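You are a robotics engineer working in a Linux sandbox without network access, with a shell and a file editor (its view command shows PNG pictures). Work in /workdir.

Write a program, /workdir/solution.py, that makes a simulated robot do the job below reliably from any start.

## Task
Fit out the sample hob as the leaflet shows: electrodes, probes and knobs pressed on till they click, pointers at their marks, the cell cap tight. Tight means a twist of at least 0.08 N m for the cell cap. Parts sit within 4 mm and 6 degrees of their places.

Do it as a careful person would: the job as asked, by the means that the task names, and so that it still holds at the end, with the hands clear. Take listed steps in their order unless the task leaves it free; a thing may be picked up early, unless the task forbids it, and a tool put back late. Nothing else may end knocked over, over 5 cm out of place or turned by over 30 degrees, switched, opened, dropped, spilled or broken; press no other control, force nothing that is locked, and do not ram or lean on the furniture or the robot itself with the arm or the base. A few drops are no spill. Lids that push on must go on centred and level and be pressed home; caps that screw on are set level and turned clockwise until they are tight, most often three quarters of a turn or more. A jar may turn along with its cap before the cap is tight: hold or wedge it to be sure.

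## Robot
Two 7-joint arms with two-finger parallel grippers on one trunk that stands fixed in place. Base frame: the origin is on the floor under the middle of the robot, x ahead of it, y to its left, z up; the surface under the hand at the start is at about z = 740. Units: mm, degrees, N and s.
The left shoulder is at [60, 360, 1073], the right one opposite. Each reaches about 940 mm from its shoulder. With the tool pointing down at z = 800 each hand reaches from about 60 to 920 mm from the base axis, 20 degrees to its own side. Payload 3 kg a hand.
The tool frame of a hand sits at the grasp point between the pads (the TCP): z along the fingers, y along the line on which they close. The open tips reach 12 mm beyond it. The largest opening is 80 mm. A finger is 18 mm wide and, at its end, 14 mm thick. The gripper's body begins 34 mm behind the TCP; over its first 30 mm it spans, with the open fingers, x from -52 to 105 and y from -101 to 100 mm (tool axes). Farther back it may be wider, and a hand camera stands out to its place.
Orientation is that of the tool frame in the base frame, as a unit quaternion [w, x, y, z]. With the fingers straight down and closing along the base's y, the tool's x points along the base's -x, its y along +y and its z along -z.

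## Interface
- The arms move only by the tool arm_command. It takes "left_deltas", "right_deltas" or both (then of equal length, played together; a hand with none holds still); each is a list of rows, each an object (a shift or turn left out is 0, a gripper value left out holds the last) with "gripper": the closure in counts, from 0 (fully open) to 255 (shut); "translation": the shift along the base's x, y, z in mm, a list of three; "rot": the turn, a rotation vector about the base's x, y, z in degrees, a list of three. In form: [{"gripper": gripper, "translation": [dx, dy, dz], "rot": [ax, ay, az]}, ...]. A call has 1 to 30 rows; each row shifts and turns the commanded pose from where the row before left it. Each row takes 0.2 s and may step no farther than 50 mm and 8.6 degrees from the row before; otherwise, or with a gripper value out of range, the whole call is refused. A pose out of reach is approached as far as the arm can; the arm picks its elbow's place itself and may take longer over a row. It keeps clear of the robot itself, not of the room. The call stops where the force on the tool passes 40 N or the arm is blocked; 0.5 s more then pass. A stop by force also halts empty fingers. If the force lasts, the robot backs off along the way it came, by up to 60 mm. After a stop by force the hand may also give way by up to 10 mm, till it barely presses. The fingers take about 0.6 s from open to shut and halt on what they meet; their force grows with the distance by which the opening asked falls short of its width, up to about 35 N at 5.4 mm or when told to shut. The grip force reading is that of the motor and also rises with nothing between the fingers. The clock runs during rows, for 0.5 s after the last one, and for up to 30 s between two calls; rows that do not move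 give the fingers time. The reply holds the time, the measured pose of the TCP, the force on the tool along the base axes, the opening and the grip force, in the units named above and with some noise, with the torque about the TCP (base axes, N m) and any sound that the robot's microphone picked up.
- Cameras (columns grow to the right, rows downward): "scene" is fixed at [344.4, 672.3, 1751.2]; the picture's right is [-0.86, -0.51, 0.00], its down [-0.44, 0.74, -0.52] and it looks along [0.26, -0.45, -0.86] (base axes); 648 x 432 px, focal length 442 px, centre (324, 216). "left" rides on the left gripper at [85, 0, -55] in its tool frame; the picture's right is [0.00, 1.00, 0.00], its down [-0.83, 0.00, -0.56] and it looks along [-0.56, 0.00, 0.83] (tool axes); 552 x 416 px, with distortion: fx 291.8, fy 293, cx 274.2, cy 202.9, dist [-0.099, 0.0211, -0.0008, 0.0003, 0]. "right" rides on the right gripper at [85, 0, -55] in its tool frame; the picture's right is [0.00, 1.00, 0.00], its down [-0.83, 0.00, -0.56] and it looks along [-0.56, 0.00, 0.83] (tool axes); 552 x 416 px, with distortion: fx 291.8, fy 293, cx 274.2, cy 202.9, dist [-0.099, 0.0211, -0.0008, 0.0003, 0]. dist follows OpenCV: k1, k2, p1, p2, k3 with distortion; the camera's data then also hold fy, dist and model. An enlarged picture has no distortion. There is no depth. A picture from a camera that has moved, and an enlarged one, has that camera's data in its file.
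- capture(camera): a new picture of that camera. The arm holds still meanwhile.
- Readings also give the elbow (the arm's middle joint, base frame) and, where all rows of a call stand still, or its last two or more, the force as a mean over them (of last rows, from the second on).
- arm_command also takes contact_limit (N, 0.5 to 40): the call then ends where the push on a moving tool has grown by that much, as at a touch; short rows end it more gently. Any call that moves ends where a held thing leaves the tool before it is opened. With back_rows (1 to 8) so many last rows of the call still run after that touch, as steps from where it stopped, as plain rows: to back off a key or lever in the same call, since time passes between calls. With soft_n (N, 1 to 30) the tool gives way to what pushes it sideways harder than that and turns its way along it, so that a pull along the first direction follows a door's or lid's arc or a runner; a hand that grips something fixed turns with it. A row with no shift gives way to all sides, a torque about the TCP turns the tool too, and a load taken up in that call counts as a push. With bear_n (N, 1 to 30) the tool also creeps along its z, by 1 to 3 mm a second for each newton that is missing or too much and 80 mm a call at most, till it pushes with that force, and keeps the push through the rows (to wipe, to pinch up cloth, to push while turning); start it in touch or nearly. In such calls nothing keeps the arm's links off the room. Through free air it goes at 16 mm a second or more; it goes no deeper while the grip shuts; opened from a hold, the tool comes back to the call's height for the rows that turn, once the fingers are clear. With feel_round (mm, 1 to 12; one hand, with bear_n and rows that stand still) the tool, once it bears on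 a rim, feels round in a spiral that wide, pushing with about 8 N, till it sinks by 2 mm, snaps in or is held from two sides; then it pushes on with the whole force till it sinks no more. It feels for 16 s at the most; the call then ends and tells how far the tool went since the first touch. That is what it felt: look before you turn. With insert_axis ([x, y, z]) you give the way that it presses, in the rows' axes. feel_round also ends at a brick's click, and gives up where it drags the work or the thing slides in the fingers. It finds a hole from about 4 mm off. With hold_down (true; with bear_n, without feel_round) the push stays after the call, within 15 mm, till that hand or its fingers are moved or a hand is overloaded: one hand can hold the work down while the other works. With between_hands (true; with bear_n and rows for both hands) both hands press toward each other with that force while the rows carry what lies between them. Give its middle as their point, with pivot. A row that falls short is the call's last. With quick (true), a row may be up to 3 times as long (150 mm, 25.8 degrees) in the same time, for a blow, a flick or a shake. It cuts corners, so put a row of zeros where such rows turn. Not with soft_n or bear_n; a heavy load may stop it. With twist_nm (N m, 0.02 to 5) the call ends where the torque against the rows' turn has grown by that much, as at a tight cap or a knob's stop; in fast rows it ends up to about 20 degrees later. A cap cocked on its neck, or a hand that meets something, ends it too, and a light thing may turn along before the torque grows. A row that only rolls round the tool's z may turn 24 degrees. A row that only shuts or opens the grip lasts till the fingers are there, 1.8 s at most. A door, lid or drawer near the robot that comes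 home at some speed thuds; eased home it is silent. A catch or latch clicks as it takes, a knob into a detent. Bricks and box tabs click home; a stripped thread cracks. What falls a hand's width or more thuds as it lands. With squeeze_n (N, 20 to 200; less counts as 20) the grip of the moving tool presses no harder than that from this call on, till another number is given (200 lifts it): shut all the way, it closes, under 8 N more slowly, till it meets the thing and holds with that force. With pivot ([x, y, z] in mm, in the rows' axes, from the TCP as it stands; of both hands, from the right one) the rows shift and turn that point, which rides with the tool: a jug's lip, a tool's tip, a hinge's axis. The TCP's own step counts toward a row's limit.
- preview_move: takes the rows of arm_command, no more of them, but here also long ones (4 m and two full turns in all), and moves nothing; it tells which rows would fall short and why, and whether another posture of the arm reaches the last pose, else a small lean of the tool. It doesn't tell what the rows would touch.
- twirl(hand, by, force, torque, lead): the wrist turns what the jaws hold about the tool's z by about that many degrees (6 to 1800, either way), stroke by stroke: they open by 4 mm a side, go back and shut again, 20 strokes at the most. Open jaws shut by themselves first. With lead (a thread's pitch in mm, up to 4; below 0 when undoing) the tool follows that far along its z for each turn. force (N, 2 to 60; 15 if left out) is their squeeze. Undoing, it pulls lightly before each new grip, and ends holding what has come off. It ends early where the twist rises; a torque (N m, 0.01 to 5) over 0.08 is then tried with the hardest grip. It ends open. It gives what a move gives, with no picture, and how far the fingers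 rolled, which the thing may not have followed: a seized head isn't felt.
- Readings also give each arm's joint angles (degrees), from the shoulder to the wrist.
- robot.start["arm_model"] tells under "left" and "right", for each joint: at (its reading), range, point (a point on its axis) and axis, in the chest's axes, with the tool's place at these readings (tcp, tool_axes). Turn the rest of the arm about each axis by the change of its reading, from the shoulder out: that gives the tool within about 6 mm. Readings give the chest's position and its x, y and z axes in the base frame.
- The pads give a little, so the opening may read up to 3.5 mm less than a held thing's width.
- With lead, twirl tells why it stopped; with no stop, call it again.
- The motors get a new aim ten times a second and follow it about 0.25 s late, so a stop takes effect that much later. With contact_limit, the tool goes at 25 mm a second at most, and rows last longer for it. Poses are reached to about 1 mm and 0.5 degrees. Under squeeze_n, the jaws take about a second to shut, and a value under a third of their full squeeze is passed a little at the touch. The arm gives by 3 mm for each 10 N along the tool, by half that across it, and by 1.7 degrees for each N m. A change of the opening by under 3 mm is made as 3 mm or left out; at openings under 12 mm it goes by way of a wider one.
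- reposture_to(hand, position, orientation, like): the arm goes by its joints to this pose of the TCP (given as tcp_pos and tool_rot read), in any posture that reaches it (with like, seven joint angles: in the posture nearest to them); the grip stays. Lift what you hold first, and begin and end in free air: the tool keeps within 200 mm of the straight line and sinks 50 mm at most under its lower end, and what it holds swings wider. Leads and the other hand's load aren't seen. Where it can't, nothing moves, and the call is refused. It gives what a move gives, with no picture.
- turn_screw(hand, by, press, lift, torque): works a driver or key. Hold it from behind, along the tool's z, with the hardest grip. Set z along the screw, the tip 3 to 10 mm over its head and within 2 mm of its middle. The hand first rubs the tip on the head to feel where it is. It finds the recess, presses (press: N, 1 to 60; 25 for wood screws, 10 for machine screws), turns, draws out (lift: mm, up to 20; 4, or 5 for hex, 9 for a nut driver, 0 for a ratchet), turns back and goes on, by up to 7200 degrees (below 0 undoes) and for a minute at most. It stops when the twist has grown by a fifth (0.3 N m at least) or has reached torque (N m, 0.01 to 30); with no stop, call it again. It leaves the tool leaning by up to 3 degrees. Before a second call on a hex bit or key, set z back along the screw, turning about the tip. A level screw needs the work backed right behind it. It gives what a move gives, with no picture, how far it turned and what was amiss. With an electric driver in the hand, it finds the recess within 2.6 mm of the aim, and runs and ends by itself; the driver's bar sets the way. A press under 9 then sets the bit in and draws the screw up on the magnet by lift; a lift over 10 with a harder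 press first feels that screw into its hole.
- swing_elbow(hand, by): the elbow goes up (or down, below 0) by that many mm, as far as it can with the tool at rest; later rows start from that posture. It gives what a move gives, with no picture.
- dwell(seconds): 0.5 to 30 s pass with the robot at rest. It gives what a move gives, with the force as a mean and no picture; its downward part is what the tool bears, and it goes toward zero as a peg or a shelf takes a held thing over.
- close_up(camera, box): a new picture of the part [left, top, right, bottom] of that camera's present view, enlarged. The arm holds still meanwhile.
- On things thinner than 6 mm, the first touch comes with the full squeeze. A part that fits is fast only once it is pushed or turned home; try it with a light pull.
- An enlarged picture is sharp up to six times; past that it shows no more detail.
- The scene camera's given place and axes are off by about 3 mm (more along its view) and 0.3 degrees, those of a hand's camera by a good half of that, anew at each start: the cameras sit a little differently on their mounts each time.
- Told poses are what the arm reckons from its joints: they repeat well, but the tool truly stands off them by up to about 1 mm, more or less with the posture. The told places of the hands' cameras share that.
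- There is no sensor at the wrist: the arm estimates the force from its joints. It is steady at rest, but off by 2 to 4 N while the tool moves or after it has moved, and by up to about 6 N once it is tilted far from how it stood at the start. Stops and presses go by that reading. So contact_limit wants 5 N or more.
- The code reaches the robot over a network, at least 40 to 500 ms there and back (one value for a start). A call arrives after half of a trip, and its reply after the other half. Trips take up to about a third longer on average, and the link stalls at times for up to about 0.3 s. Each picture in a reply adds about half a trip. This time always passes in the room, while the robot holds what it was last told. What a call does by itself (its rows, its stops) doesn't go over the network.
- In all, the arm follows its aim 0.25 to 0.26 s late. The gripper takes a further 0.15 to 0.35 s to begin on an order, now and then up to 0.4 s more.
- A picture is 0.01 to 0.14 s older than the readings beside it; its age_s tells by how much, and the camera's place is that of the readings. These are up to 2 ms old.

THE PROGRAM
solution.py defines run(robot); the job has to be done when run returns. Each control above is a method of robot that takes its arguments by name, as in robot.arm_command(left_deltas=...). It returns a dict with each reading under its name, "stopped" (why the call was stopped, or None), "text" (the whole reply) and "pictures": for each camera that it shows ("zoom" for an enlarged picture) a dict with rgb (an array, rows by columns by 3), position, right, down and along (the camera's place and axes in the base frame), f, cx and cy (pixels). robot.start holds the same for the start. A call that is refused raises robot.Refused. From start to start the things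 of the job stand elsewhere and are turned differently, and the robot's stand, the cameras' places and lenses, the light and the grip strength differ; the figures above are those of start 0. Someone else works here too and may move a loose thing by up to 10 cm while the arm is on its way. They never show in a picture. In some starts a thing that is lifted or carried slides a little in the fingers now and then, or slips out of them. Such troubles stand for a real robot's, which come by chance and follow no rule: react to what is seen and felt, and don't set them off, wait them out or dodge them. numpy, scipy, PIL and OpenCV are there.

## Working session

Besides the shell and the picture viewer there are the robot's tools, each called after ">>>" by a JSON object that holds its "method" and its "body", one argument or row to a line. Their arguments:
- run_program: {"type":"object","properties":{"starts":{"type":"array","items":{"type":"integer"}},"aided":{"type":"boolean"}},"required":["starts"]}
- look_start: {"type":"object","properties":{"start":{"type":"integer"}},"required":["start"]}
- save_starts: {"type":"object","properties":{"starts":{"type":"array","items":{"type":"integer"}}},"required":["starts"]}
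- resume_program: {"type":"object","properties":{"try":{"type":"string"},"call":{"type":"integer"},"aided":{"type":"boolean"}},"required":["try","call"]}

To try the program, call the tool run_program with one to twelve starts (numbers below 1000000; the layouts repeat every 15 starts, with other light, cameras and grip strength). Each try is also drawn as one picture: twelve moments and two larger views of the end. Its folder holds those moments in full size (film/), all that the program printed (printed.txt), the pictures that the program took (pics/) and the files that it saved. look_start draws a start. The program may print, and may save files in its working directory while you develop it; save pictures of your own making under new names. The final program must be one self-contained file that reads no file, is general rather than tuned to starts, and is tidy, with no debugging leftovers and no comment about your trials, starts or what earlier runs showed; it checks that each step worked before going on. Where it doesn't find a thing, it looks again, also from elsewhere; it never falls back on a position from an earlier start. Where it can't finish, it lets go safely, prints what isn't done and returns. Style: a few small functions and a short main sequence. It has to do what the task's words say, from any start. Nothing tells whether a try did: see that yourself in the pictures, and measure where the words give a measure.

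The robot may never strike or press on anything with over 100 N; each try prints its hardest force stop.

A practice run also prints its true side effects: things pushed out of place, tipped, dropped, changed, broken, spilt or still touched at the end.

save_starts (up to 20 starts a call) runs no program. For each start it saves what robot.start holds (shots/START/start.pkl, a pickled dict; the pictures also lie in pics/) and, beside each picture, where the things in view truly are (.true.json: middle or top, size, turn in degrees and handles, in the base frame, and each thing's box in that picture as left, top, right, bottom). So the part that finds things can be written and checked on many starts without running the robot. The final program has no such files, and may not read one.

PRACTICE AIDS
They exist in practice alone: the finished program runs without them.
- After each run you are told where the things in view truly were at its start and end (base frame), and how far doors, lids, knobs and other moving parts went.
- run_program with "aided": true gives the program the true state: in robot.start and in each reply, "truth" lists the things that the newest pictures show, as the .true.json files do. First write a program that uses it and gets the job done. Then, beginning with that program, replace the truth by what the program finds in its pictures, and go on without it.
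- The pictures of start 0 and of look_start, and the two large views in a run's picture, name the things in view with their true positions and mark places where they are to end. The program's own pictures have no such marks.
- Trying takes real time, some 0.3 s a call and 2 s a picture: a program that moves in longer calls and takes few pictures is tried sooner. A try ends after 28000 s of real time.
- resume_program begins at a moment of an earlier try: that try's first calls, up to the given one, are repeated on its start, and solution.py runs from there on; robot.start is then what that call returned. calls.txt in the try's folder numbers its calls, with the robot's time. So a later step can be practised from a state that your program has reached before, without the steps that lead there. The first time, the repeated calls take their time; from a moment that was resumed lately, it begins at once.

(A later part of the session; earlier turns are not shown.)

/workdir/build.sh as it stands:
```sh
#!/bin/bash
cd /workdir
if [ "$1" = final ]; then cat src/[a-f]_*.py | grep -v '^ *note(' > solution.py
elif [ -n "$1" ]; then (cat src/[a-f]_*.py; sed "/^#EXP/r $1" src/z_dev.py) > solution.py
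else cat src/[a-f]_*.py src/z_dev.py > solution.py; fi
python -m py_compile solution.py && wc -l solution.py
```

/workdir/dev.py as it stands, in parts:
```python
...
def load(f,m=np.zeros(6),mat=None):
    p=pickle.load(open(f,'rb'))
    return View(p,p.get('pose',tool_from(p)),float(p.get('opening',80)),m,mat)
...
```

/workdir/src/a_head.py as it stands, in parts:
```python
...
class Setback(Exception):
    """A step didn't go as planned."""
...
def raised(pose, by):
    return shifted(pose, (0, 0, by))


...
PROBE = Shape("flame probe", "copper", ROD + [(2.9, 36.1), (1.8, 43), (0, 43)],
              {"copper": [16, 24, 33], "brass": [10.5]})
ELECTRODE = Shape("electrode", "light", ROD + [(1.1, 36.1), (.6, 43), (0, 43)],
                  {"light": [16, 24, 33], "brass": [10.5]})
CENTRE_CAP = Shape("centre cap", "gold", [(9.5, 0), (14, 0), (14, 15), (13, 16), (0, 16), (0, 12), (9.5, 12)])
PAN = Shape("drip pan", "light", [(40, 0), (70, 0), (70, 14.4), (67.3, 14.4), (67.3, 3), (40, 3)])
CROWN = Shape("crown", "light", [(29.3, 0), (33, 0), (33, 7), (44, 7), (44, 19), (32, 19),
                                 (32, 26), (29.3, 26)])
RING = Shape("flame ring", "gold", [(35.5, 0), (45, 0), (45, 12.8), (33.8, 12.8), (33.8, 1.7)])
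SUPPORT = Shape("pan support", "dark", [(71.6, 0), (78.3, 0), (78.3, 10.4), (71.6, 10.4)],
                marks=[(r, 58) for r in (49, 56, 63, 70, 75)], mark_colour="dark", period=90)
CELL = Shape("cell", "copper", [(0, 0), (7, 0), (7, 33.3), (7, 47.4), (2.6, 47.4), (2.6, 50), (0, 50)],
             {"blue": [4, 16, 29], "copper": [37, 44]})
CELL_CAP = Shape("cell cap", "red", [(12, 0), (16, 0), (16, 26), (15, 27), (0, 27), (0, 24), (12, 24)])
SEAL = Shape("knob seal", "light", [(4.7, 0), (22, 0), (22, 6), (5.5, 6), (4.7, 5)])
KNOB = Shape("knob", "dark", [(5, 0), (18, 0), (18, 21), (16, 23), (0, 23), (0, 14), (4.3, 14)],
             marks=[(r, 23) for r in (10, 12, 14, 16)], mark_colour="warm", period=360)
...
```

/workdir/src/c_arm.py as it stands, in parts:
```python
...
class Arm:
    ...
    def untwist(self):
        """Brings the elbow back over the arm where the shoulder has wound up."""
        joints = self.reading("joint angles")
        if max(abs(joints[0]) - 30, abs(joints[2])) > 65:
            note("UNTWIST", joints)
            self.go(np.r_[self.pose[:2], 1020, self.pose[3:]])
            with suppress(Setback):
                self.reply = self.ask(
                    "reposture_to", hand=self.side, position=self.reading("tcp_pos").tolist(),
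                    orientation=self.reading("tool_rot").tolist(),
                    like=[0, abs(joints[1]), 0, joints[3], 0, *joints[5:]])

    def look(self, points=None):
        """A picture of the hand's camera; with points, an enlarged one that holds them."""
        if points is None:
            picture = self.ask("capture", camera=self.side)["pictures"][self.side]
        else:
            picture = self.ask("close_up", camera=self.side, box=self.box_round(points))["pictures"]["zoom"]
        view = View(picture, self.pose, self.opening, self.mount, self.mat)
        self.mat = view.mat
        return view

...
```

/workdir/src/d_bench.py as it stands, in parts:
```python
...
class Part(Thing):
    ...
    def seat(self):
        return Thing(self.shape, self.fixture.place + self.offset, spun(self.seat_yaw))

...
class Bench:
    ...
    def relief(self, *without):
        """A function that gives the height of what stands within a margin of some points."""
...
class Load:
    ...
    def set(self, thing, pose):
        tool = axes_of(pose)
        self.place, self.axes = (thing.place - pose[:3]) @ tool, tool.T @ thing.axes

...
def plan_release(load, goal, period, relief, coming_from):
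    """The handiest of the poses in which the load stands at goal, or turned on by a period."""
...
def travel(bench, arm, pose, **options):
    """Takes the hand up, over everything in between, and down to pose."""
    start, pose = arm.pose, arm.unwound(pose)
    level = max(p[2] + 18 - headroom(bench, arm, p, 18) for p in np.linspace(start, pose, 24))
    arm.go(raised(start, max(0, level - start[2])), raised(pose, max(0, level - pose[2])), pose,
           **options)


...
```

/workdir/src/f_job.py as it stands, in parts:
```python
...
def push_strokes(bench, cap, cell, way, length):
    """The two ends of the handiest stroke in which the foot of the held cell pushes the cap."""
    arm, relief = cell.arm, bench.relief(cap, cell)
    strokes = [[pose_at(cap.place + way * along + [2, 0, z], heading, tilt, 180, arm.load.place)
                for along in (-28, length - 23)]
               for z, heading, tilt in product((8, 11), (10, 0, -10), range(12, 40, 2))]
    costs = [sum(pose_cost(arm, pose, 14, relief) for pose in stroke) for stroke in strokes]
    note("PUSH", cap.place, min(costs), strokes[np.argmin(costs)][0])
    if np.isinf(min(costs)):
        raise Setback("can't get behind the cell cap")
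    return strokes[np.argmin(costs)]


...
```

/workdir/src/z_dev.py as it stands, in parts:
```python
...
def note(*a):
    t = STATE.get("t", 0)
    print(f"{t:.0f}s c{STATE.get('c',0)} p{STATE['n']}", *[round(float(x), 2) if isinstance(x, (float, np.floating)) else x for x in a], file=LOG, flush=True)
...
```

>>> {"method": "run_program", "body": {
  "starts": [60,61,62,63]
}}

```text
start 60: the program ran to its end; ended at 770 s after 421 calls; force stops 0; side effects: none; picture: runs/024_start60/film.png
truly, at the start (base frame, mm): drip pan middle [618.0, 442.0, 747.0], turned -95.0 degrees; burner crown middle [826.0, 608.0, 753.0], turned -99.0 degrees; flame ring middle [700.0, 588.0, 746.0], turned -80.0 degrees; centre cap middle [567.0, 276.0, 748.0], turned -73.0 degrees; pan support middle [821.0, 422.0, 769.0], turned -89.0 degrees; knob seal middle [577.0, 565.0, 743.0], turned -80.0 degrees; drip pan middle [619.0, -253.0, 747.0], turned -89.0 degrees; burner crown middle [820.0, -385.0, 753.0], turned -118.0 degrees; flame ring middle [687.0, -418.0, 746.0], turned -102.0 degrees; centre cap middle [583.0, -77.0, 748.0], turned -71.0 degrees; pan support middle [865.0, -225.0, 769.0], turned -86.0 degrees; knob seal middle [589.0, -390.0, 743.0], turned -106.0 degrees; igniter cell middle [588.0, 100.0, 769.0], turned -90.0 degrees; burner electrode middle [588.0, 195.0, 767.0], turned -90.0 degrees; flame probe middle [588.0, 150.0, 767.0], turned -90.0 degrees; pointer knob middle [588.0, 328.0, 751.0], turned -90.0 degrees
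truly, at the end (base frame, mm): drip pan middle [810.0, 222.0, 805.0], turned -94.0 degrees; burner crown middle [810.0, 222.0, 816.0], turned -99.0 degrees; flame ring middle [810.0, 223.0, 828.0], turned -81.0 degrees; centre cap middle [811.0, 222.0, 828.0], turned -72.0 degrees; pan support middle [811.0, 223.0, 827.0], turned -91.0 degrees; knob seal middle [685.0, 176.0, 801.0], turned -94.0 degrees; drip pan middle [810.0, -22.0, 805.0], turned -105.0 degrees; burner crown middle [810.0, -23.0, 816.0], turned -103.0 degrees; flame ring middle [809.0, -23.0, 828.0], turned -134.0 degrees; centre cap middle [811.0, -22.0, 828.0], turned -72.0 degrees; pan support middle [810.0, -22.0, 827.0], turned -90.0 degrees; knob seal middle [685.0, 25.0, 801.0], turned -107.0 degrees; igniter cell middle [685.0, 99.0, 797.0], turned 105.0 degrees; burner electrode middle [832.0, 222.0, 822.0], turned -89.0 degrees; flame probe middle [789.0, 222.0, 822.0], turned -105.0 degrees; pointer knob middle [685.0, 175.0, 817.0], turned -90.0 degrees
The hob is fitted out.

start 61: the program ran to its end; ended at 788 s after 394 calls; force stops 0; side effects: none; picture: runs/024_start61/film.png
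truly, at the start (base frame, mm): drip pan middle [632.0, 445.0, 747.0], turned -93.0 degrees; burner crown middle [844.0, 590.0, 753.0], turned -70.0 degrees; flame ring middle [707.0, 625.0, 746.0], turned -88.0 degrees; centre cap middle [576.0, 262.0, 748.0], turned -59.0 degrees; pan support middle [830.0, 435.0, 769.0], turned -90.0 degrees; knob seal middle [610.0, 593.0, 743.0], turned -99.0 degrees; drip pan middle [679.0, -258.0, 747.0], turned -89.0 degrees; burner crown middle [846.0, -406.0, 753.0], turned -54.0 degrees; flame ring middle [688.0, -402.0, 746.0], turned -81.0 degrees; centre cap middle [568.0, -64.0, 748.0], turned -69.0 degrees; pan support middle [858.0, -228.0, 769.0], turned -100.0 degrees; knob seal middle [593.0, -411.0, 743.0], turned -96.0 degrees; igniter cell middle [588.0, 100.0, 769.0], turned -90.0 degrees; burner electrode middle [588.0, 195.0, 767.0], turned -90.0 degrees; flame probe middle [588.0, 150.0, 767.0], turned -90.0 degrees; pointer knob middle [569.0, 327.0, 751.0], turned -99.0 degrees
truly, at the end (base frame, mm): drip pan middle [810.0, 223.0, 805.0], turned -95.0 degrees; burner crown middle [810.0, 221.0, 816.0], turned -70.0 degrees; flame ring middle [811.0, 222.0, 828.0], turned -89.0 degrees; centre cap middle [810.0, 221.0, 828.0], turned 136.0 degrees; pan support middle [809.0, 223.0, 827.0], turned -90.0 degrees; knob seal middle [685.0, 176.0, 801.0], turned -102.0 degrees; drip pan middle [810.0, -22.0, 805.0], turned -87.0 degrees; burner crown middle [810.0, -21.0, 816.0], turned -54.0 degrees; flame ring middle [810.0, -22.0, 828.0], turned -96.0 degrees; centre cap middle [810.0, -22.0, 828.0], turned -69.0 degrees; pan support middle [811.0, -24.0, 827.0], turned -91.0 degrees; knob seal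 middle [685.0, 25.0, 801.0], turned -97.0 degrees; igniter cell middle [685.0, 101.0, 797.0], turned 105.0 degrees; burner electrode middle [832.0, 222.0, 822.0], turned 90.0 degrees; flame probe middle [789.0, 222.0, 822.0], turned -102.0 degrees; pointer knob middle [685.0, 175.0, 817.0], turned -90.0 degrees
The hob is fitted out.

start 62: the program ran to its end; ended at 661 s after 370 calls; force stops 0; side effects: none; picture: runs/024_start62/film.png
truly, at the start (base frame, mm): drip pan middle [641.0, 436.0, 747.0], turned -86.0 degrees; burner crown middle [865.0, 623.0, 753.0], turned -120.0 degrees; flame ring middle [702.0, 585.0, 746.0], turned -76.0 degrees; centre cap middle [597.0, 275.0, 748.0], turned -122.0 degrees; pan support middle [830.0, 422.0, 769.0], turned -88.0 degrees; knob seal middle [568.0, 552.0, 743.0], turned -82.0 degrees; drip pan middle [648.0, -247.0, 747.0], turned -81.0 degrees; burner crown middle [872.0, -410.0, 753.0], turned -103.0 degrees; flame ring middle [708.0, -410.0, 746.0], turned -92.0 degrees; centre cap middle [561.0, -73.0, 748.0], turned -69.0 degrees; pan support middle [844.0, -233.0, 769.0], turned -96.0 degrees; knob seal middle [597.0, -373.0, 743.0], turned -53.0 degrees; igniter cell middle [588.0, 100.0, 769.0], turned -90.0 degrees; burner electrode middle [588.0, 195.0, 767.0], turned -90.0 degrees; flame probe middle [588.0, 150.0, 767.0], turned -90.0 degrees; pointer knob middle [588.0, 328.0, 751.0], turned -90.0 degrees
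truly, at the end (base frame, mm): drip pan middle [810.0, 222.0, 805.0], turned -87.0 degrees; burner crown middle [809.0, 222.0, 816.0], turned -120.0 degrees; flame ring middle [810.0, 223.0, 828.0], turned -77.0 degrees; centre cap middle [810.0, 222.0, 828.0], turned -122.0 degrees; pan support middle [811.0, 222.0, 827.0], turned -90.0 degrees; knob seal middle [685.0, 176.0, 801.0], turned -82.0 degrees; drip pan middle [810.0, -21.0, 805.0], turned -109.0 degrees; burner crown middle [810.0, -22.0, 816.0], turned -88.0 degrees; flame ring middle [811.0, -22.0, 828.0], turned -136.0 degrees; centre cap middle [810.0, -21.0, 828.0], turned -25.0 degrees; pan support middle [810.0, -21.0, 827.0], turned -90.0 degrees; knob seal middle [685.0, 25.0, 801.0], turned -54.0 degrees; igniter cell middle [684.0, 101.0, 797.0], turned 90.0 degrees; burner electrode middle [831.0, 222.0, 822.0], turned -90.0 degrees; flame probe middle [789.0, 222.0, 822.0], turned -90.0 degrees; pointer knob middle [685.0, 175.0, 817.0], turned -90.0 degrees
The hob is fitted out.

start 63: the program ran to its end; ended at 707 s after 398 calls; force stops 0; side effects: none; picture: runs/024_start63/film.png
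truly, at the start (base frame, mm): drip pan middle [623.0, 443.0, 747.0], turned -100.0 degrees; burner crown middle [902.0, 621.0, 753.0], turned -60.0 degrees; flame ring middle [689.0, 623.0, 746.0], turned -82.0 degrees; centre cap middle [599.0, 277.0, 748.0], turned -100.0 degrees; pan support middle [821.0, 427.0, 769.0], turned -89.0 degrees; knob seal middle [569.0, 588.0, 743.0], turned -78.0 degrees; drip pan middle [624.0, -245.0, 747.0], turned -100.0 degrees; burner crown middle [874.0, -424.0, 753.0], turned -78.0 degrees; flame ring middle [704.0, -410.0, 746.0], turned -109.0 degrees; centre cap middle [602.0, -60.0, 748.0], turned -72.0 degrees; pan support middle [845.0, -232.0, 769.0], turned -91.0 degrees; knob seal middle [587.0, -375.0, 743.0], turned -54.0 degrees; igniter cell middle [588.0, 100.0, 769.0], turned -90.0 degrees; burner electrode middle [588.0, 195.0, 767.0], turned -90.0 degrees; flame probe middle [588.0, 150.0, 767.0], turned -90.0 degrees; pointer knob middle [595.0, 328.0, 751.0], turned -90.0 degrees
truly, at the end (base frame, mm): drip pan middle [811.0, 222.0, 805.0], turned -96.0 degrees; burner crown middle [811.0, 222.0, 816.0], turned -60.0 degrees; flame ring middle [812.0, 223.0, 828.0], turned -82.0 degrees; centre cap middle [811.0, 221.0, 828.0], turned -100.0 degrees; pan support middle [813.0, 222.0, 827.0], turned -89.0 degrees; knob seal middle [686.0, 174.0, 801.0], turned 7.0 degrees; drip pan middle [811.0, -23.0, 805.0], turned -133.0 degrees; burner crown middle [811.0, -23.0, 816.0], turned -62.0 degrees; flame ring middle [811.0, -24.0, 828.0], turned -140.0 degrees; centre cap middle [810.0, -23.0, 828.0], turned -87.0 degrees; pan support middle [810.0, -24.0, 827.0], turned -90.0 degrees; knob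 seal middle [685.0, 24.0, 801.0], turned -55.0 degrees; igniter cell middle [685.0, 99.0, 797.0], turned 90.0 degrees; burner electrode middle [832.0, 222.0, 822.0], turned -90.0 degrees; flame probe middle [789.0, 222.0, 822.0], turned -90.0 degrees; pointer knob middle [685.0, 175.0, 817.0], turned -89.0 degrees
The hob is fitted out.
```

```bash
cd /workdir && cat rep.py lg.py && python rep.py 024 && grep -h "SETBACK\|EXAM\|ASIDE\|FELL\|ROOM\|  !" runs/024_*/log.txt | cut -c1-200 | grep -v "heard: snap" | head -60
```

```text
import sys,re,glob
for d in sorted(glob.glob(f'runs/{sys.argv[1]}_*'),key=lambda d:int(d.split('start')[1])):
    print('==',d[5:])
    for l in open(d+'/log.txt'):
        if re.search(r'SETBACK|LOST|FELL|UNSURE|AWK|GAVE|ROOM|UNTW|Error|Setback|FOUND|UNDONE|! (?!heard: snap|stopped: the twist|stopped in row)',l):
            l=re.sub(r"(left|right) hand's ",lambda m:m[1][0]+'.',l);l=re.sub(r'\s+',' ',l).replace('[ ','[').replace(' ]',']');l=re.sub(r'^\d+s ','',l)
            l=re.sub(r'; the commanded.*|\(the readings.*','',l);print('  ',l[:140])
import sys,re
# lg.py run pattern_from count
L=open(f'runs/{sys.argv[1]}/log.txt').read().split('\n');n=int(sys.argv[3]);skip=int(sys.argv[4]) if len(sys.argv)>4 else 0
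i=[i for i,l in enumerate(L) if re.search(sys.argv[2],l)][skip]
for l in (L[i:i+n] if n>0 else L[i+n:i+1]):
    l=re.sub(r"(left|right) hand's ",lambda m:m[1][0]+'.',l);l=re.sub(r'\s+',' ',l).replace('[ ','[').replace(' ]',']');l=re.sub(r'^\d+s ','',l);print(l[:150])
== 024_start60
   c294 p68 ! fingers rolled: 886.0 
   c294 p68 ! strokes: 7 
   c350 p83 SETBACK r.knob the r.knob isn't where it was 
== 024_start61
   c259 p62 SETBACK r.pan support the fingers didn't close on the r.pan support 
   c321 p76 ! fingers rolled: 887.0 
   c321 p76 ! strokes: 7 
== 024_start62
   c297 p69 ! fingers rolled: 887.0 
   c297 p69 ! strokes: 7 
== 024_start63
   c299 p70 ! fingers rolled: 886.0 
   c299 p70 ! strokes: 7 
   c315 p75 SETBACK l.knob seal the l.knob seal doesn't go in 
410s c247 p59 EXAM left hand's pan support [809.6 221.7 803.1] [810.1 222.8 799.7] 0.19 0.59
560s c294 p68   ! fingers rolled: 886.0
560s c294 p68   ! strokes: 7
560s c294 p68   ! stopped: the twist at the wrist rose to the torque asked for
634s c350 p83 SETBACK right hand's knob the right hand's knob isn't where it was
650s c360 p85 EXAM right hand's knob [ 572.5 -131.6  751.5] [ 559.4 -100.6  786.9] 88.55 0.27
678s c366 p88 EXAM right hand's knob [556.  -77.6 757.4] [555.1 -77.9 740.1] 0.07 0.84
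466s c253 p61 EXAM left hand's pan support [809.2 223.1 803.2] [808.6 223.  799.5] 0.25 0.68
481s c259 p62 SETBACK right hand's pan support the fingers didn't close on the right hand's pan support
497s c269 p64 EXAM right hand's pan support [ 858.5 -226.1  745.2] [ 853.7 -217.3  831.6] 45.3 0.17
519s c275 p67 EXAM right hand's pan support [ 787.  -247.1  745.2] [ 786.5 -247.3  741.5] 0.16 0.86
669s c321 p76   ! fingers rolled: 887.0
669s c321 p76   ! strokes: 7
669s c321 p76   ! stopped: the twist at the wrist rose to the torque asked for
412s c250 p60 EXAM left hand's pan support [809.9 220.7 803.2] [810.4 221.  799.8] 0.27 0.61
556s c297 p69   ! fingers rolled: 887.0
556s c297 p69   ! strokes: 7
556s c297 p69   ! stopped: the twist at the wrist rose to the torque asked for
418s c252 p61 EXAM left hand's pan support [811.1 220.9 802.9] [812.9 221.  800.1] 1.03 0.55
565s c299 p70   ! fingers rolled: 886.0
565s c299 p70   ! strokes: 7
565s c299 p70   ! stopped: the twist at the wrist rose to the torque asked for
586s c315 p75 SETBACK left hand's knob seal the left hand's knob seal doesn't go in
588s c317 p75 ASIDE left hand's knob seal [590.  590.  739.7] 16.16 -> 5 0.0 [ 589.   588.1  754.1 -135.1    5.1    9.5]
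```

View /workdir/runs/024_start61/film.png

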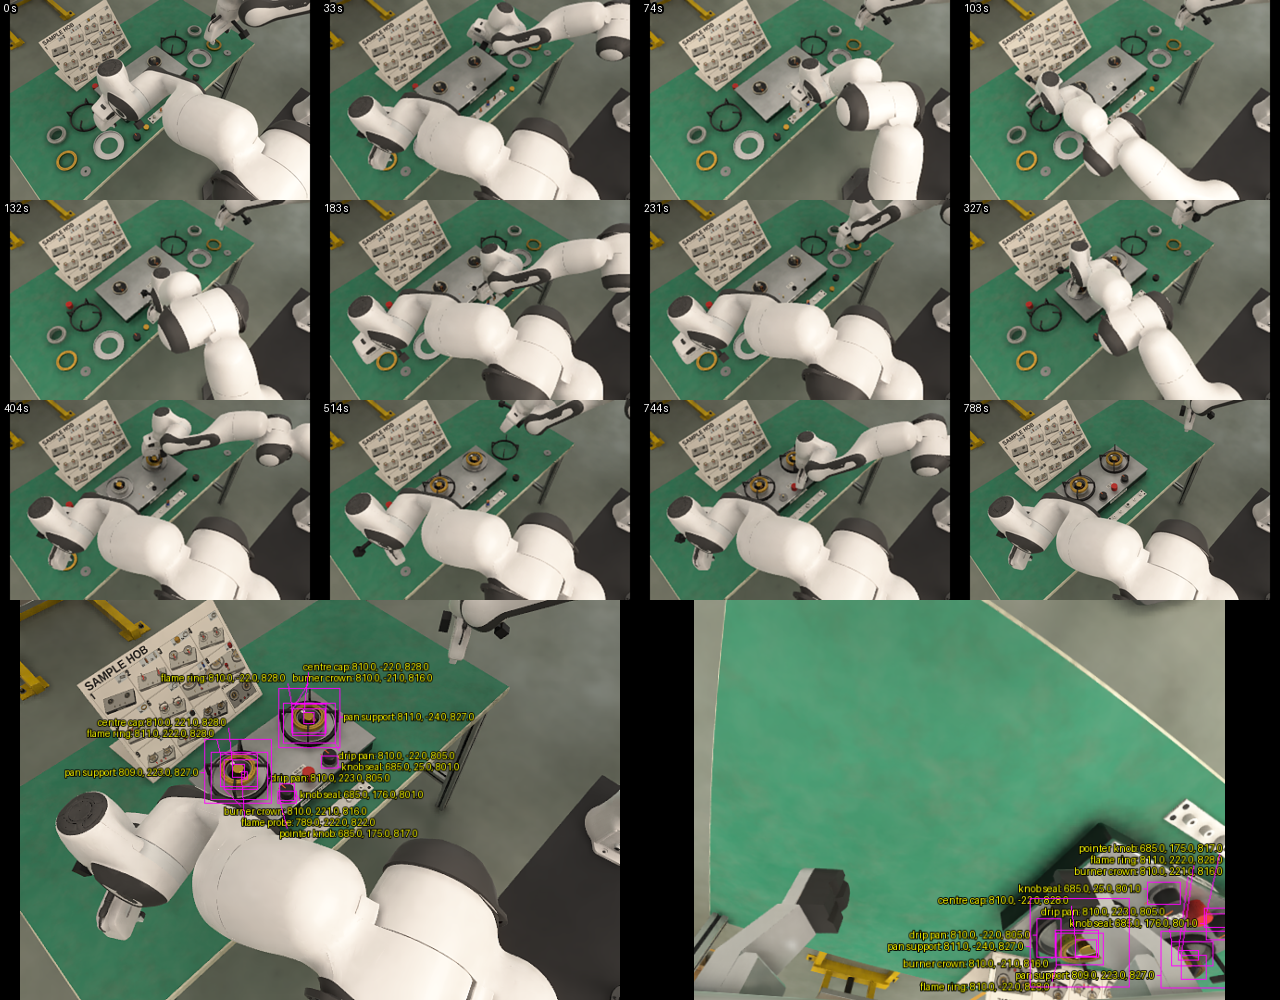

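```bash
cd /workdir && python lg.py 024_start63 "PLAN left hand's knob seal" 16; grep -h "SEAT.*support" runs/024_*/log.txt | cut -c1-150; cat show.py
```

```text
c304 p72 PLAN l.knob seal [569.1 587.9 740.] 0.0 [569.1 587.9 753.3 -135. 0. 0.] 58
c308 p73 HELD l.knob seal [-0.5 -0.1 -0.6] [0.5 0.1 -0.] 0.86 open 38.8 21.3
c311 p74 HELD l.knob seal [-0.1 -0.3 -0.1] [0. -0.1 -0.] 0.83 open 38.8 21.4
c313 p74 DOWN l.knob seal 17.7 entry 21.0 [-0.7 0.6 17.7 0.1 -0. -0.] [-2. -0.8 -1.1]
c315 p75 HELD l.knob seal [0. 0.6 0.] [-5.2 -15.3 -0.8] 0.54 open 40.2 24.3
c315 p75 SETBACK l.knob seal the l.knob seal doesn't go in
c317 p75 ASIDE l.knob seal [590. 590. 739.7] 16.16 -> 5 0.0 [589. 588.1 754.1 -135.1 5.1 9.5]
c326 p76 LOC l.knob seal [1.5 0.7 0.] 0.86
c326 p76 PLAN l.knob seal [591.4 590.5 741.6] 0.01 [591.4 590.5 754.9 -135. 0. 0.] 58
c330 p77 HELD l.knob seal [0.1 0.1 0.2] [-0.4 0.4 -0.] 0.88 open 38.0 13.8
c333 p78 HELD l.knob seal [0. -0.4 0.] [0.2 -0.1 -0.] 0.88 open 38.0 13.3
c335 p78 DOWN l.knob seal 15.63 entry 21.0 [0.1 0.5 15.6 -0.3 -0. -0.1] [-2. 1.1 -1.9]
c337 p79 HELD l.knob seal [-0. -0. -0.] [0.1 1.5 -0.] 0.62 open 39.6 25.1
c339 p79 DOWN l.knob seal 20.15 entry 21.0 [1. 0.5 20.1 -0.3 -0.1 0.1] [-0.6 -0.2 -2.2]
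c341 p80 HELD l.knob seal [-0. 0.2 -0.] [0.2 0. -0.] 0.56 open 39.6 24.5
c343 p80 DOWN l.knob seal 2.15 entry 21.0 [0.1 -0.3 2.1 -0.3 0.2 0.2] [-1.9 0.9 3.7]
404s c243 p57 SEAT left hand's pan support [-0.2 -0.6  0. ] 0.52 [-2.  -1.2  1.5] 5.67 0.59 0
440s c263 p63 SEAT right hand's pan support [ 0.5 -0.5 -0. ] 0.57 [ 0.4 -0.5  0.1] 0.27 0.58 0
458s c249 p59 SEAT left hand's pan support [ 0.4 -0.8  0. ] 0.81 [2.  1.  0.7] 5.96 0.77 0
546s c290 p71 SEAT right hand's pan support [ 0.5 -0.4  0. ] 0.62 [ 0.3 -0.5  0.3] 0.13 0.64 0
405s c246 p58 SEAT left hand's pan support [-0.1 -0.1  0. ] 0.57 [-1.1 -0.9  1. ] 3.72 0.67 0
439s c266 p64 SEAT right hand's pan support [0.9 1.  0. ] 0.56 [0.8 1.  0.1] 0.34 0.58 0
412s c248 p59 SEAT left hand's pan support [2.1 0.1 0. ] 0.43 [-0.2  0.3  0.8] 4.05 0.55 0
446s c268 p65 SEAT right hand's pan support [-0.3 -0.4  0. ] 0.65 [-0.4 -0.4  0.1] 0.24 0.65 0
from off import *
a=sys.argv[1:];o=dict(x.split('=') for x in a if '=' in x);ims=[]
for x in a:
    if '=' in x: continue
    if '_' in x: run=x;F=FITS(run) if glob.glob(f'runs/{run}/fits.pkl') else [];continue
    n=int(x);its=[(SH[f['shape']],f['place'],f['axes']) for f in F if n in f['views']] if int(o.get('m',1)) else []
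    ims.append(draw(V(run,n),its[-1:],float(o.get('s',.8)),run.split('start')[1]+':'+x))
montage(ims,int(o.get('c',3)),'m.png')
```

```bash
cd /workdir && cat > x_slip.py <<'E'
NAMES = {'flame probe':'flame probe','electrode':'burner electrode','centre cap':'centre cap','drip pan':'drip pan','crown':'burner crown','flame ring':'flame ring','pan support':'pan support','cell':'igniter cell','cell cap':'cell cap','knob seal':'knob seal','knob':'pointer knob'}
DROPPED = set(); RNG = []
CHANCE = {PROBE: .35, ELECTRODE: .35, CELL: .6, CENTRE_CAP: .5, CELL_CAP: .6, KNOB: .5, SEAL: .25, RING: .2, CROWN: .25, PAN: .2, SUPPORT: .2}
ONLY = ()
def truth_of(part):
    T = [t for t in STATE["reply"].get("truth", []) if t["name"] == NAMES[part.shape.name]]
    return [(t["centre"], t["tilt"]) for t in T]
_set_down = set_down
def set_down(bench, arm, goal):
    part = arm.load.part
    if not RNG: RNG.append(np.random.default_rng(int(abs(arm.robot.start["pictures"]["scene"]["position"][0]) * 100)))
    if part not in DROPPED and np.linalg.norm(goal.place - part.seat.place) < 1:
        DROPPED.add(part)
        if RNG[0].random() < CHANCE[part.shape]:
            plan = plan_release(arm.load, part.seat, part.shape.period, bench.relief(part), arm.pose)
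            play, k = arm.play, int(RNG[0].integers(0, 5))
            def cut(rows, **g):
                rows = rows[:k + 3]; rows[min(k, len(rows) - 1)]["gripper"] = round(255 * (1 - min(80, arm.opening + 14) / 80)); return play(rows, **g)
            arm.play = cut
            with suppress(Setback): travel(bench, arm, raised(plan.pose, 55))
            del arm.play
            arm.play([{}] * 4)
            note("DROP", part, k)
            raise Setback("dropped on purpose")
    return _set_down(bench, arm, goal)
_examine = examine
def examine(bench, part, middle):
    r = _examine(bench, part, middle); note("TRUTH", truth_of(part)); return r
E
./build.sh x_slip.py
```

```text
1489 solution.py
```

>>> {"method": "run_program", "body": {
  "starts": [1,2,3,4,5,6],
  "aided": true
}}

```text
start 1: the program ran to its end; ended at 986 s after 465 calls; force stops 0; side effects: none; picture: runs/025_start1/film.png
truly, at the start (base frame, mm): drip pan middle [632.0, 445.0, 747.0], turned -93.0 degrees; burner crown middle [844.0, 590.0, 753.0], turned -70.0 degrees; flame ring middle [707.0, 625.0, 746.0], turned -88.0 degrees; centre cap middle [576.0, 262.0, 748.0], turned -59.0 degrees; pan support middle [830.0, 435.0, 769.0], turned -90.0 degrees; knob seal middle [610.0, 593.0, 743.0], turned -99.0 degrees; drip pan middle [679.0, -258.0, 747.0], turned -89.0 degrees; burner crown middle [846.0, -406.0, 753.0], turned -54.0 degrees; flame ring middle [688.0, -402.0, 746.0], turned -81.0 degrees; centre cap middle [568.0, -64.0, 748.0], turned -69.0 degrees; pan support middle [858.0, -228.0, 769.0], turned -100.0 degrees; knob seal middle [593.0, -411.0, 743.0], turned -96.0 degrees; igniter cell middle [588.0, 100.0, 769.0], turned -90.0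 degrees; burner electrode middle [588.0, 195.0, 767.0], turned -90.0 degrees; flame probe middle [588.0, 150.0, 767.0], turned -90.0 degrees; pointer knob middle [569.0, 327.0, 751.0], turned -99.0 degrees
truly, at the end (base frame, mm): drip pan middle [810.0, 223.0, 805.0], turned -94.0 degrees; burner crown middle [810.0, 221.0, 816.0], turned -70.0 degrees; flame ring middle [811.0, 221.0, 828.0], turned -60.0 degrees; centre cap middle [810.0, 222.0, 828.0], turned -64.0 degrees; pan support middle [810.0, 223.0, 827.0], turned -90.0 degrees; knob seal middle [685.0, 175.0, 801.0], turned -99.0 degrees; drip pan middle [811.0, -24.0, 805.0], turned -93.0 degrees; burner crown middle [809.0, -22.0, 816.0], turned -34.0 degrees; flame ring middle [809.0, -22.0, 828.0], turned -112.0 degrees; centre cap middle [811.0, -22.0, 828.0], turned -69.0 degrees; pan support middle [810.0, -23.0, 827.0], turned -90.0 degrees; knob seal middle [685.0, 24.0, 801.0], turned -96.0 degrees; igniter cell middle [686.0, 100.0, 797.0], turned 77.0 degrees; burner electrode middle [832.0, 222.0, 822.0], turned -89.0 degrees; flame probe middle [789.0, 222.0, 822.0], turned -105.0 degrees; pointer knob middle [685.0, 175.0, 817.0], turned -89.0 degrees
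The hob is fitted out.

start 2: the program ran to its end; ended at 274 s after 134 calls; force stops 0; side effects: none; picture: runs/025_start2/film.png
truly, at the start (base frame, mm): drip pan middle [641.0, 436.0, 747.0], turned -86.0 degrees; burner crown middle [865.0, 623.0, 753.0], turned -120.0 degrees; flame ring middle [702.0, 585.0, 746.0], turned -76.0 degrees; centre cap middle [597.0, 275.0, 748.0], turned -122.0 degrees; pan support middle [830.0, 422.0, 769.0], turned -88.0 degrees; knob seal middle [568.0, 552.0, 743.0], turned -82.0 degrees; drip pan middle [648.0, -247.0, 747.0], turned -81.0 degrees; burner crown middle [872.0, -410.0, 753.0], turned -103.0 degrees; flame ring middle [708.0, -410.0, 746.0], turned -92.0 degrees; centre cap middle [561.0, -73.0, 748.0], turned -69.0 degrees; pan support middle [844.0, -233.0, 769.0], turned -96.0 degrees; knob seal middle [597.0, -373.0, 743.0], turned -53.0 degrees; igniter cell middle [588.0, 100.0, 769.0], turned -90.0 degrees; burner electrode middle [588.0, 195.0, 767.0], turned -90.0 degrees; flame probe middle [588.0, 150.0, 767.0], turned -90.0 degrees; pointer knob middle [588.0, 328.0, 751.0], turned -90.0 degrees
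truly, at the end (base frame, mm): drip pan middle [641.0, 436.0, 747.0], turned -86.0 degrees; burner crown middle [865.0, 623.0, 753.0], turned -120.0 degrees; flame ring middle [702.0, 585.0, 746.0], turned -76.0 degrees; centre cap middle [597.0, 275.0, 748.0], turned -122.0 degrees; pan support middle [830.0, 423.0, 769.0], turned -88.0 degrees; knob seal middle [568.0, 552.0, 743.0], turned -82.0 degrees; drip pan middle [648.0, -247.0, 747.0], turned -81.0 degrees; burner crown middle [872.0, -410.0, 753.0], turned -103.0 degrees; flame ring middle [708.0, -410.0, 746.0], turned -92.0 degrees; centre cap middle [561.0, -73.0, 748.0], turned -69.0 degrees; pan support middle [844.0, -233.0, 769.0], turned -96.0 degrees; knob seal middle [597.0, -373.0, 743.0], turned -53.0 degrees; igniter cell middle [589.0, 100.0, 769.0], turned 90.0 degrees; burner electrode middle [637.0, 207.0, 745.0], turned 40.0 degrees; flame probe middle [789.0, 222.0, 822.0], turned -90.0 degrees; pointer knob middle [588.0, 328.0, 751.0], turned -90.0 degrees
Not done: left hand's cell, left hand's electrode, right hand's flame probe, right hand's electrode, left hand's cell cap, left hand's drip pan, left hand's crown, left hand's centre cap, left hand's flame ring, left hand's pan support, left hand's knob seal, left hand's knob, right hand's drip pan, right hand's crown, right hand's centre cap, right hand's flame ring, right hand's pan support, right hand's knob seal, right hand's knob.

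start 3: the program ran to its end; ended at 517 s after 298 calls; force stops 1, the hardest at 40 N; side effects: none; picture: runs/025_start3/film.png
truly, at the start (base frame, mm): drip pan middle [623.0, 443.0, 747.0], turned -100.0 degrees; burner crown middle [902.0, 621.0, 753.0], turned -60.0 degrees; flame ring middle [689.0, 623.0, 746.0], turned -82.0 degrees; centre cap middle [599.0, 277.0, 748.0], turned -100.0 degrees; pan support middle [821.0, 427.0, 769.0], turned -89.0 degrees; knob seal middle [569.0, 588.0, 743.0], turned -78.0 degrees; drip pan middle [624.0, -245.0, 747.0], turned -100.0 degrees; burner crown middle [874.0, -424.0, 753.0], turned -78.0 degrees; flame ring middle [704.0, -410.0, 746.0], turned -109.0 degrees; centre cap middle [602.0, -60.0, 748.0], turned -72.0 degrees; pan support middle [845.0, -232.0, 769.0], turned -91.0 degrees; knob seal middle [587.0, -375.0, 743.0], turned -54.0 degrees; igniter cell middle [588.0, 100.0, 769.0], turned -90.0 degrees; burner electrode middle [588.0, 195.0, 767.0], turned -90.0 degrees; flame probe middle [588.0, 150.0, 767.0], turned -90.0 degrees; pointer knob middle [595.0, 328.0, 751.0], turned -90.0 degrees
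truly, at the end (base frame, mm): drip pan middle [623.0, 443.0, 747.0], turned -100.0 degrees; burner crown middle [902.0, 621.0, 753.0], turned -60.0 degrees; flame ring middle [689.0, 623.0, 746.0], turned -82.0 degrees; centre cap middle [599.0, 277.0, 748.0], turned -100.0 degrees; pan support middle [821.0, 427.0, 769.0], turned -89.0 degrees; knob seal middle [569.0, 588.0, 743.0], turned -78.0 degrees; drip pan middle [624.0, -245.0, 747.0], turned -100.0 degrees; burner crown middle [874.0, -424.0, 753.0], turned -78.0 degrees; flame ring middle [704.0, -410.0, 746.0], turned -109.0 degrees; centre cap middle [602.0, -60.0, 748.0], turned -72.0 degrees; pan support middle [845.0, -232.0, 769.0], turned -91.0 degrees; knob seal middle [587.0, -375.0, 743.0], turned -54.0 degrees; igniter cell middle [588.0, 101.0, 769.0], turned 105.0 degrees; burner electrode middle [704.0, 264.0, 803.0], turned -90.0 degrees; flame probe middle [790.0, 222.0, 822.0], turned -104.0 degrees; pointer knob middle [595.0, 328.0, 751.0], turned -90.0 degrees
Not done: left hand's cell, left hand's electrode, right hand's flame probe, right hand's electrode, left hand's cell cap, left hand's drip pan, left hand's crown, left hand's centre cap, left hand's flame ring, left hand's pan support, left hand's knob seal, left hand's knob, right hand's drip pan, right hand's crown, right hand's centre cap, right hand's flame ring, right hand's pan support, right hand's knob seal, right hand's knob.

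start 4: the program ran to its end; ended at 656 s after 370 calls; force stops 1, the hardest at 40 N; side effects: none; picture: runs/025_start4/film.png
truly, at the start (base frame, mm): drip pan middle [614.0, 432.0, 747.0], turned -92.0 degrees; burner crown middle [862.0, 616.0, 753.0], turned -66.0 degrees; flame ring middle [702.0, 589.0, 746.0], turned -99.0 degrees; centre cap middle [562.0, 260.0, 748.0], turned -69.0 degrees; pan support middle [818.0, 436.0, 769.0], turned -92.0 degrees; knob seal middle [593.0, 611.0, 743.0], turned -121.0 degrees; drip pan middle [651.0, -248.0, 747.0], turned -98.0 degrees; burner crown middle [832.0, -393.0, 753.0], turned -83.0 degrees; flame ring middle [706.0, -417.0, 746.0], turned -79.0 degrees; centre cap middle [564.0, -59.0, 748.0], turned -82.0 degrees; pan support middle [846.0, -237.0, 769.0], turned -84.0 degrees; knob seal middle [586.0, -409.0, 743.0], turned -84.0 degrees; igniter cell middle [588.0, 100.0, 769.0], turned -90.0 degrees; burner electrode middle [588.0, 195.0, 767.0], turned -90.0 degrees; flame probe middle [588.0, 150.0, 767.0], turned -90.0 degrees; pointer knob middle [593.0, 316.0, 751.0], turned -99.0 degrees
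truly, at the end (base frame, mm): drip pan middle [614.0, 432.0, 747.0], turned -92.0 degrees; burner crown middle [862.0, 616.0, 753.0], turned -66.0 degrees; flame ring middle [702.0, 589.0, 746.0], turned -99.0 degrees; centre cap middle [562.0, 260.0, 748.0], turned -69.0 degrees; pan support middle [818.0, 436.0, 769.0], turned -92.0 degrees; knob seal middle [593.0, 611.0, 743.0], turned -121.0 degrees; drip pan middle [651.0, -248.0, 747.0], turned -98.0 degrees; burner crown middle [832.0, -393.0, 753.0], turned -83.0 degrees; flame ring middle [706.0, -417.0, 746.0], turned -79.0 degrees; centre cap middle [564.0, -59.0, 748.0], turned -82.0 degrees; pan support middle [846.0, -237.0, 769.0], turned -84.0 degrees; knob seal middle [586.0, -409.0, 743.0], turned -84.0 degrees; igniter cell middle [587.0, 100.0, 769.0], turned 90.0 degrees; burner electrode middle [588.0, 195.0, 767.0], turned -90.0 degrees; flame probe middle [704.0, 263.0, 803.0], turned -39.0 degrees; pointer knob middle [593.0, 316.0, 751.0], turned -99.0 degrees
Not done: left hand's cell, left hand's flame probe, left hand's electrode, right hand's flame probe, right hand's electrode, left hand's cell cap, left hand's drip pan, left hand's crown, left hand's centre cap, left hand's flame ring, left hand's pan support, left hand's knob seal, left hand's knob, right hand's drip pan, right hand's crown, right hand's centre cap, right hand's flame ring, right hand's pan support, right hand's knob seal, right hand's knob.

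start 5: the program ran to its end; ended at 637 s after 353 calls; force stops 0; side effects: none; picture: runs/025_start5/film.png
truly, at the start (base frame, mm): drip pan middle [634.0, 437.0, 747.0], turned -90.0 degrees; burner crown middle [827.0, 621.0, 753.0], turned -100.0 degrees; flame ring middle [688.0, 600.0, 746.0], turned -108.0 degrees; centre cap middle [555.0, 258.0, 748.0], turned -78.0 degrees; pan support middle [830.0, 435.0, 769.0], turned -90.0 degrees; knob seal middle [587.0, 560.0, 743.0], turned -107.0 degrees; drip pan middle [628.0, -234.0, 747.0], turned -88.0 degrees; burner crown middle [890.0, -400.0, 753.0], turned -82.0 degrees; flame ring middle [711.0, -429.0, 746.0], turned -95.0 degrees; centre cap middle [586.0, -66.0, 748.0], turned -91.0 degrees; pan support middle [826.0, -225.0, 769.0], turned -97.0 degrees; knob seal middle [592.0, -397.0, 743.0], turned -88.0 degrees; igniter cell middle [588.0, 100.0, 769.0], turned -90.0 degrees; burner electrode middle [588.0, 195.0, 767.0], turned -90.0 degrees; flame probe middle [588.0, 150.0, 767.0], turned -90.0 degrees; pointer knob middle [611.0, 305.0, 751.0], turned -99.0 degrees
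truly, at the end (base frame, mm): drip pan middle [634.0, 437.0, 747.0], turned -90.0 degrees; burner crown middle [827.0, 621.0, 753.0], turned -100.0 degrees; flame ring middle [688.0, 600.0, 746.0], turned -108.0 degrees; centre cap middle [555.0, 258.0, 748.0], turned -78.0 degrees; pan support middle [830.0, 435.0, 769.0], turned -90.0 degrees; knob seal middle [587.0, 560.0, 743.0], turned -107.0 degrees; drip pan middle [628.0, -234.0, 747.0], turned -88.0 degrees; burner crown middle [890.0, -400.0, 753.0], turned -82.0 degrees; flame ring middle [711.0, -429.0, 746.0], turned -95.0 degrees; centre cap middle [586.0, -66.0, 748.0], turned -91.0 degrees; pan support middle [826.0, -225.0, 769.0], turned -97.0 degrees; knob seal middle [592.0, -397.0, 743.0], turned -88.0 degrees; igniter cell middle [589.0, 101.0, 769.0], turned 90.0 degrees; burner electrode middle [700.0, 263.0, 804.0], turned -59.0 degrees; flame probe middle [789.0, 222.0, 822.0], turned -90.0 degrees; pointer knob middle [611.0, 305.0, 751.0], turned -99.0 degrees
Not done: left hand's cell, left hand's electrode, right hand's flame probe, right hand's electrode, left hand's cell cap, left hand's drip pan, left hand's crown, left hand's centre cap, left hand's flame ring, left hand's pan support, left hand's knob seal, left hand's knob, right hand's drip pan, right hand's crown, right hand's centre cap, right hand's flame ring, right hand's pan support, right hand's knob seal, right hand's knob.

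start 6: the program ran to its end; ended at 198 s after 113 calls; force stops 0; side effects: none; picture: runs/025_start6/film.png
truly, at the start (base frame, mm): drip pan middle [635.0, 454.0, 747.0], turned -88.0 degrees; burner crown middle [833.0, 626.0, 753.0], turned -124.0 degrees; flame ring middle [713.0, 629.0, 746.0], turned -91.0 degrees; centre cap middle [612.0, 277.0, 748.0], turned -80.0 degrees; pan support middle [827.0, 432.0, 769.0], turned -92.0 degrees; knob seal middle [616.0, 587.0, 743.0], turned -64.0 degrees; drip pan middle [676.0, -243.0, 747.0], turned -99.0 degrees; burner crown middle [835.0, -402.0, 753.0], turned -83.0 degrees; flame ring middle [706.0, -406.0, 746.0], turned -77.0 degrees; centre cap middle [559.0, -76.0, 748.0], turned -85.0 degrees; pan support middle [863.0, -247.0, 769.0], turned -94.0 degrees; knob seal middle [592.0, -391.0, 743.0], turned -70.0 degrees; igniter cell middle [588.0, 100.0, 769.0], turned -90.0 degrees; burner electrode middle [588.0, 195.0, 767.0], turned -90.0 degrees; flame probe middle [588.0, 150.0, 767.0], turned -90.0 degrees; pointer knob middle [608.0, 343.0, 751.0], turned -69.0 degrees
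truly, at the end (base frame, mm): drip pan middle [635.0, 454.0, 747.0], turned -88.0 degrees; burner crown middle [833.0, 626.0, 753.0], turned -124.0 degrees; flame ring middle [713.0, 629.0, 746.0], turned -91.0 degrees; centre cap middle [612.0, 277.0, 748.0], turned -80.0 degrees; pan support middle [827.0, 432.0, 769.0], turned -92.0 degrees; knob seal middle [616.0, 587.0, 743.0], turned -64.0 degrees; drip pan middle [676.0, -243.0, 747.0], turned -99.0 degrees; burner crown middle [835.0, -402.0, 753.0], turned -83.0 degrees; flame ring middle [706.0, -406.0, 746.0], turned -77.0 degrees; centre cap middle [559.0, -76.0, 748.0], turned -85.0 degrees; pan support middle [863.0, -247.0, 769.0], turned -94.0 degrees; knob seal middle [592.0, -391.0, 743.0], turned -70.0 degrees; igniter cell middle [588.0, 100.0, 769.0], turned 90.0 degrees; burner electrode middle [588.0, 195.0, 767.0], turned -90.0 degrees; flame probe middle [614.0, 181.0, 746.0], turned 180.0 degrees; pointer knob middle [608.0, 343.0, 751.0], turned -69.0 degrees
Not done: left hand's cell, left hand's flame probe, left hand's electrode, right hand's flame probe, right hand's electrode, left hand's cell cap, left hand's drip pan, left hand's crown, left hand's centre cap, left hand's flame ring, left hand's pan support, left hand's knob seal, left hand's knob, right hand's drip pan, right hand's crown, right hand's centre cap, right hand's flame ring, right hand's pan support, right hand's knob seal, right hand's knob.
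```

```bash
cd /workdir && for s in 2 6; do echo == $s; python lg.py 025_start$s "DROP" 40 | grep -v "heard: thud" | head -24; done
```

```text
== 2
c80 p20 DROP l.electrode 3
c80 p20 SETBACK l.electrode dropped on purpose
c81 p20 FELL l.electrode [620.4 198.5 861.4]
c90 p22 TRUTH [([637.0, 207.0, 745.0], 91)]
c90 p22 EXAM l.electrode [620.4 198.5 761.4] [636.6 208.5 734.8] 4.36 0.32
c96 p25 TRUTH [([637.0, 207.0, 745.0], 91)]
c96 p25 EXAM l.electrode [631. 210.5 761.4] [624.4 223.4 746.1] 92.3 0.66
c96 p25 SETBACK l.electrode no room or reach for gripping the l.electrode
c106 p27 TRUTH [([637.0, 207.0, 745.0], 91)]
c106 p27 EXAM l.electrode [637.9 206.7 745.2] [624.4 223.2 746.] 92.39 0.64
c106 p27 SETBACK l.electrode no room or reach for gripping the l.electrode
c116 p29 TRUTH [([637.0, 207.0, 745.0], 91)]
c116 p29 EXAM l.electrode [638. 206.5 745.1] [624.6 223.5 746.3] 92.6 0.56
c116 p29 SETBACK l.electrode no room or reach for gripping the l.electrode
c126 p31 TRUTH [([637.0, 207.0, 745.0], 91)]
c126 p31 EXAM l.electrode [638.1 206.8 745.4] [624.6 223.4 746.3] 92.3 0.62
c126 p31 SETBACK l.electrode no room or reach for gripping the l.electrode
c134 p31 END [('drip pan', [641.0, 436.0, 747.0], -86.0, 0), ('burner crown', [865.0, 623.0, 753.0], -120.0, 0), ('flame ring', [702.0, 585.0, 746.0],

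== 6
c59 p16 DROP l.flame probe 2
c59 p16 SETBACK l.flame probe dropped on purpose
c60 p16 FELL l.flame probe [708.1 193.6 852.6]
c69 p18 TRUTH [([614.0, 181.0, 746.0], 91)]
c69 p18 EXAM l.flame probe [708.1 193.6 819.4] [673.7 185.4 819.4] 89.64 0.19
c75 p21 TRUTH [([614.0, 181.0, 746.0], 91)]
c75 p21 EXAM l.flame probe [613. 181.6 745.3] [612.5 159.7 746.4] 91.13 0.72
c75 p21 SETBACK l.flame probe no room or reach for gripping the l.flame probe
c85 p23 TRUTH [([614.0, 181.0, 746.0], 91)]
c85 p23 EXAM l.flame probe [613.1 181.1 746.] [612.5 159.8 746.6] 91.07 0.74
c85 p23 SETBACK l.flame probe no room or reach for gripping the l.flame probe
c95 p25 TRUTH [([614.0, 181.0, 746.0], 91)]
c95 p25 EXAM l.flame probe [613.2 181.2 746.1] [612.4 159.8 746.4] 91.05 0.74
c95 p25 SETBACK l.flame probe no room or reach for gripping the l.flame probe
c105 p27 TRUTH [([614.0, 181.0, 746.0], 91)]
c105 p27 EXAM l.flame probe [613. 181.3 746.] [612.5 159.6 746.1] 91.14 0.72
c105 p27 SETBACK l.flame probe no room or reach for gripping the l.flame probe
c113 p27 END [('drip pan', [635.0, 454.0, 747.0], -88.0, 0), ('burner crown', [833.0, 626.0, 753.0], -124.0, 0), ('flame ring', [713.0, 629.0, 746.0],
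```

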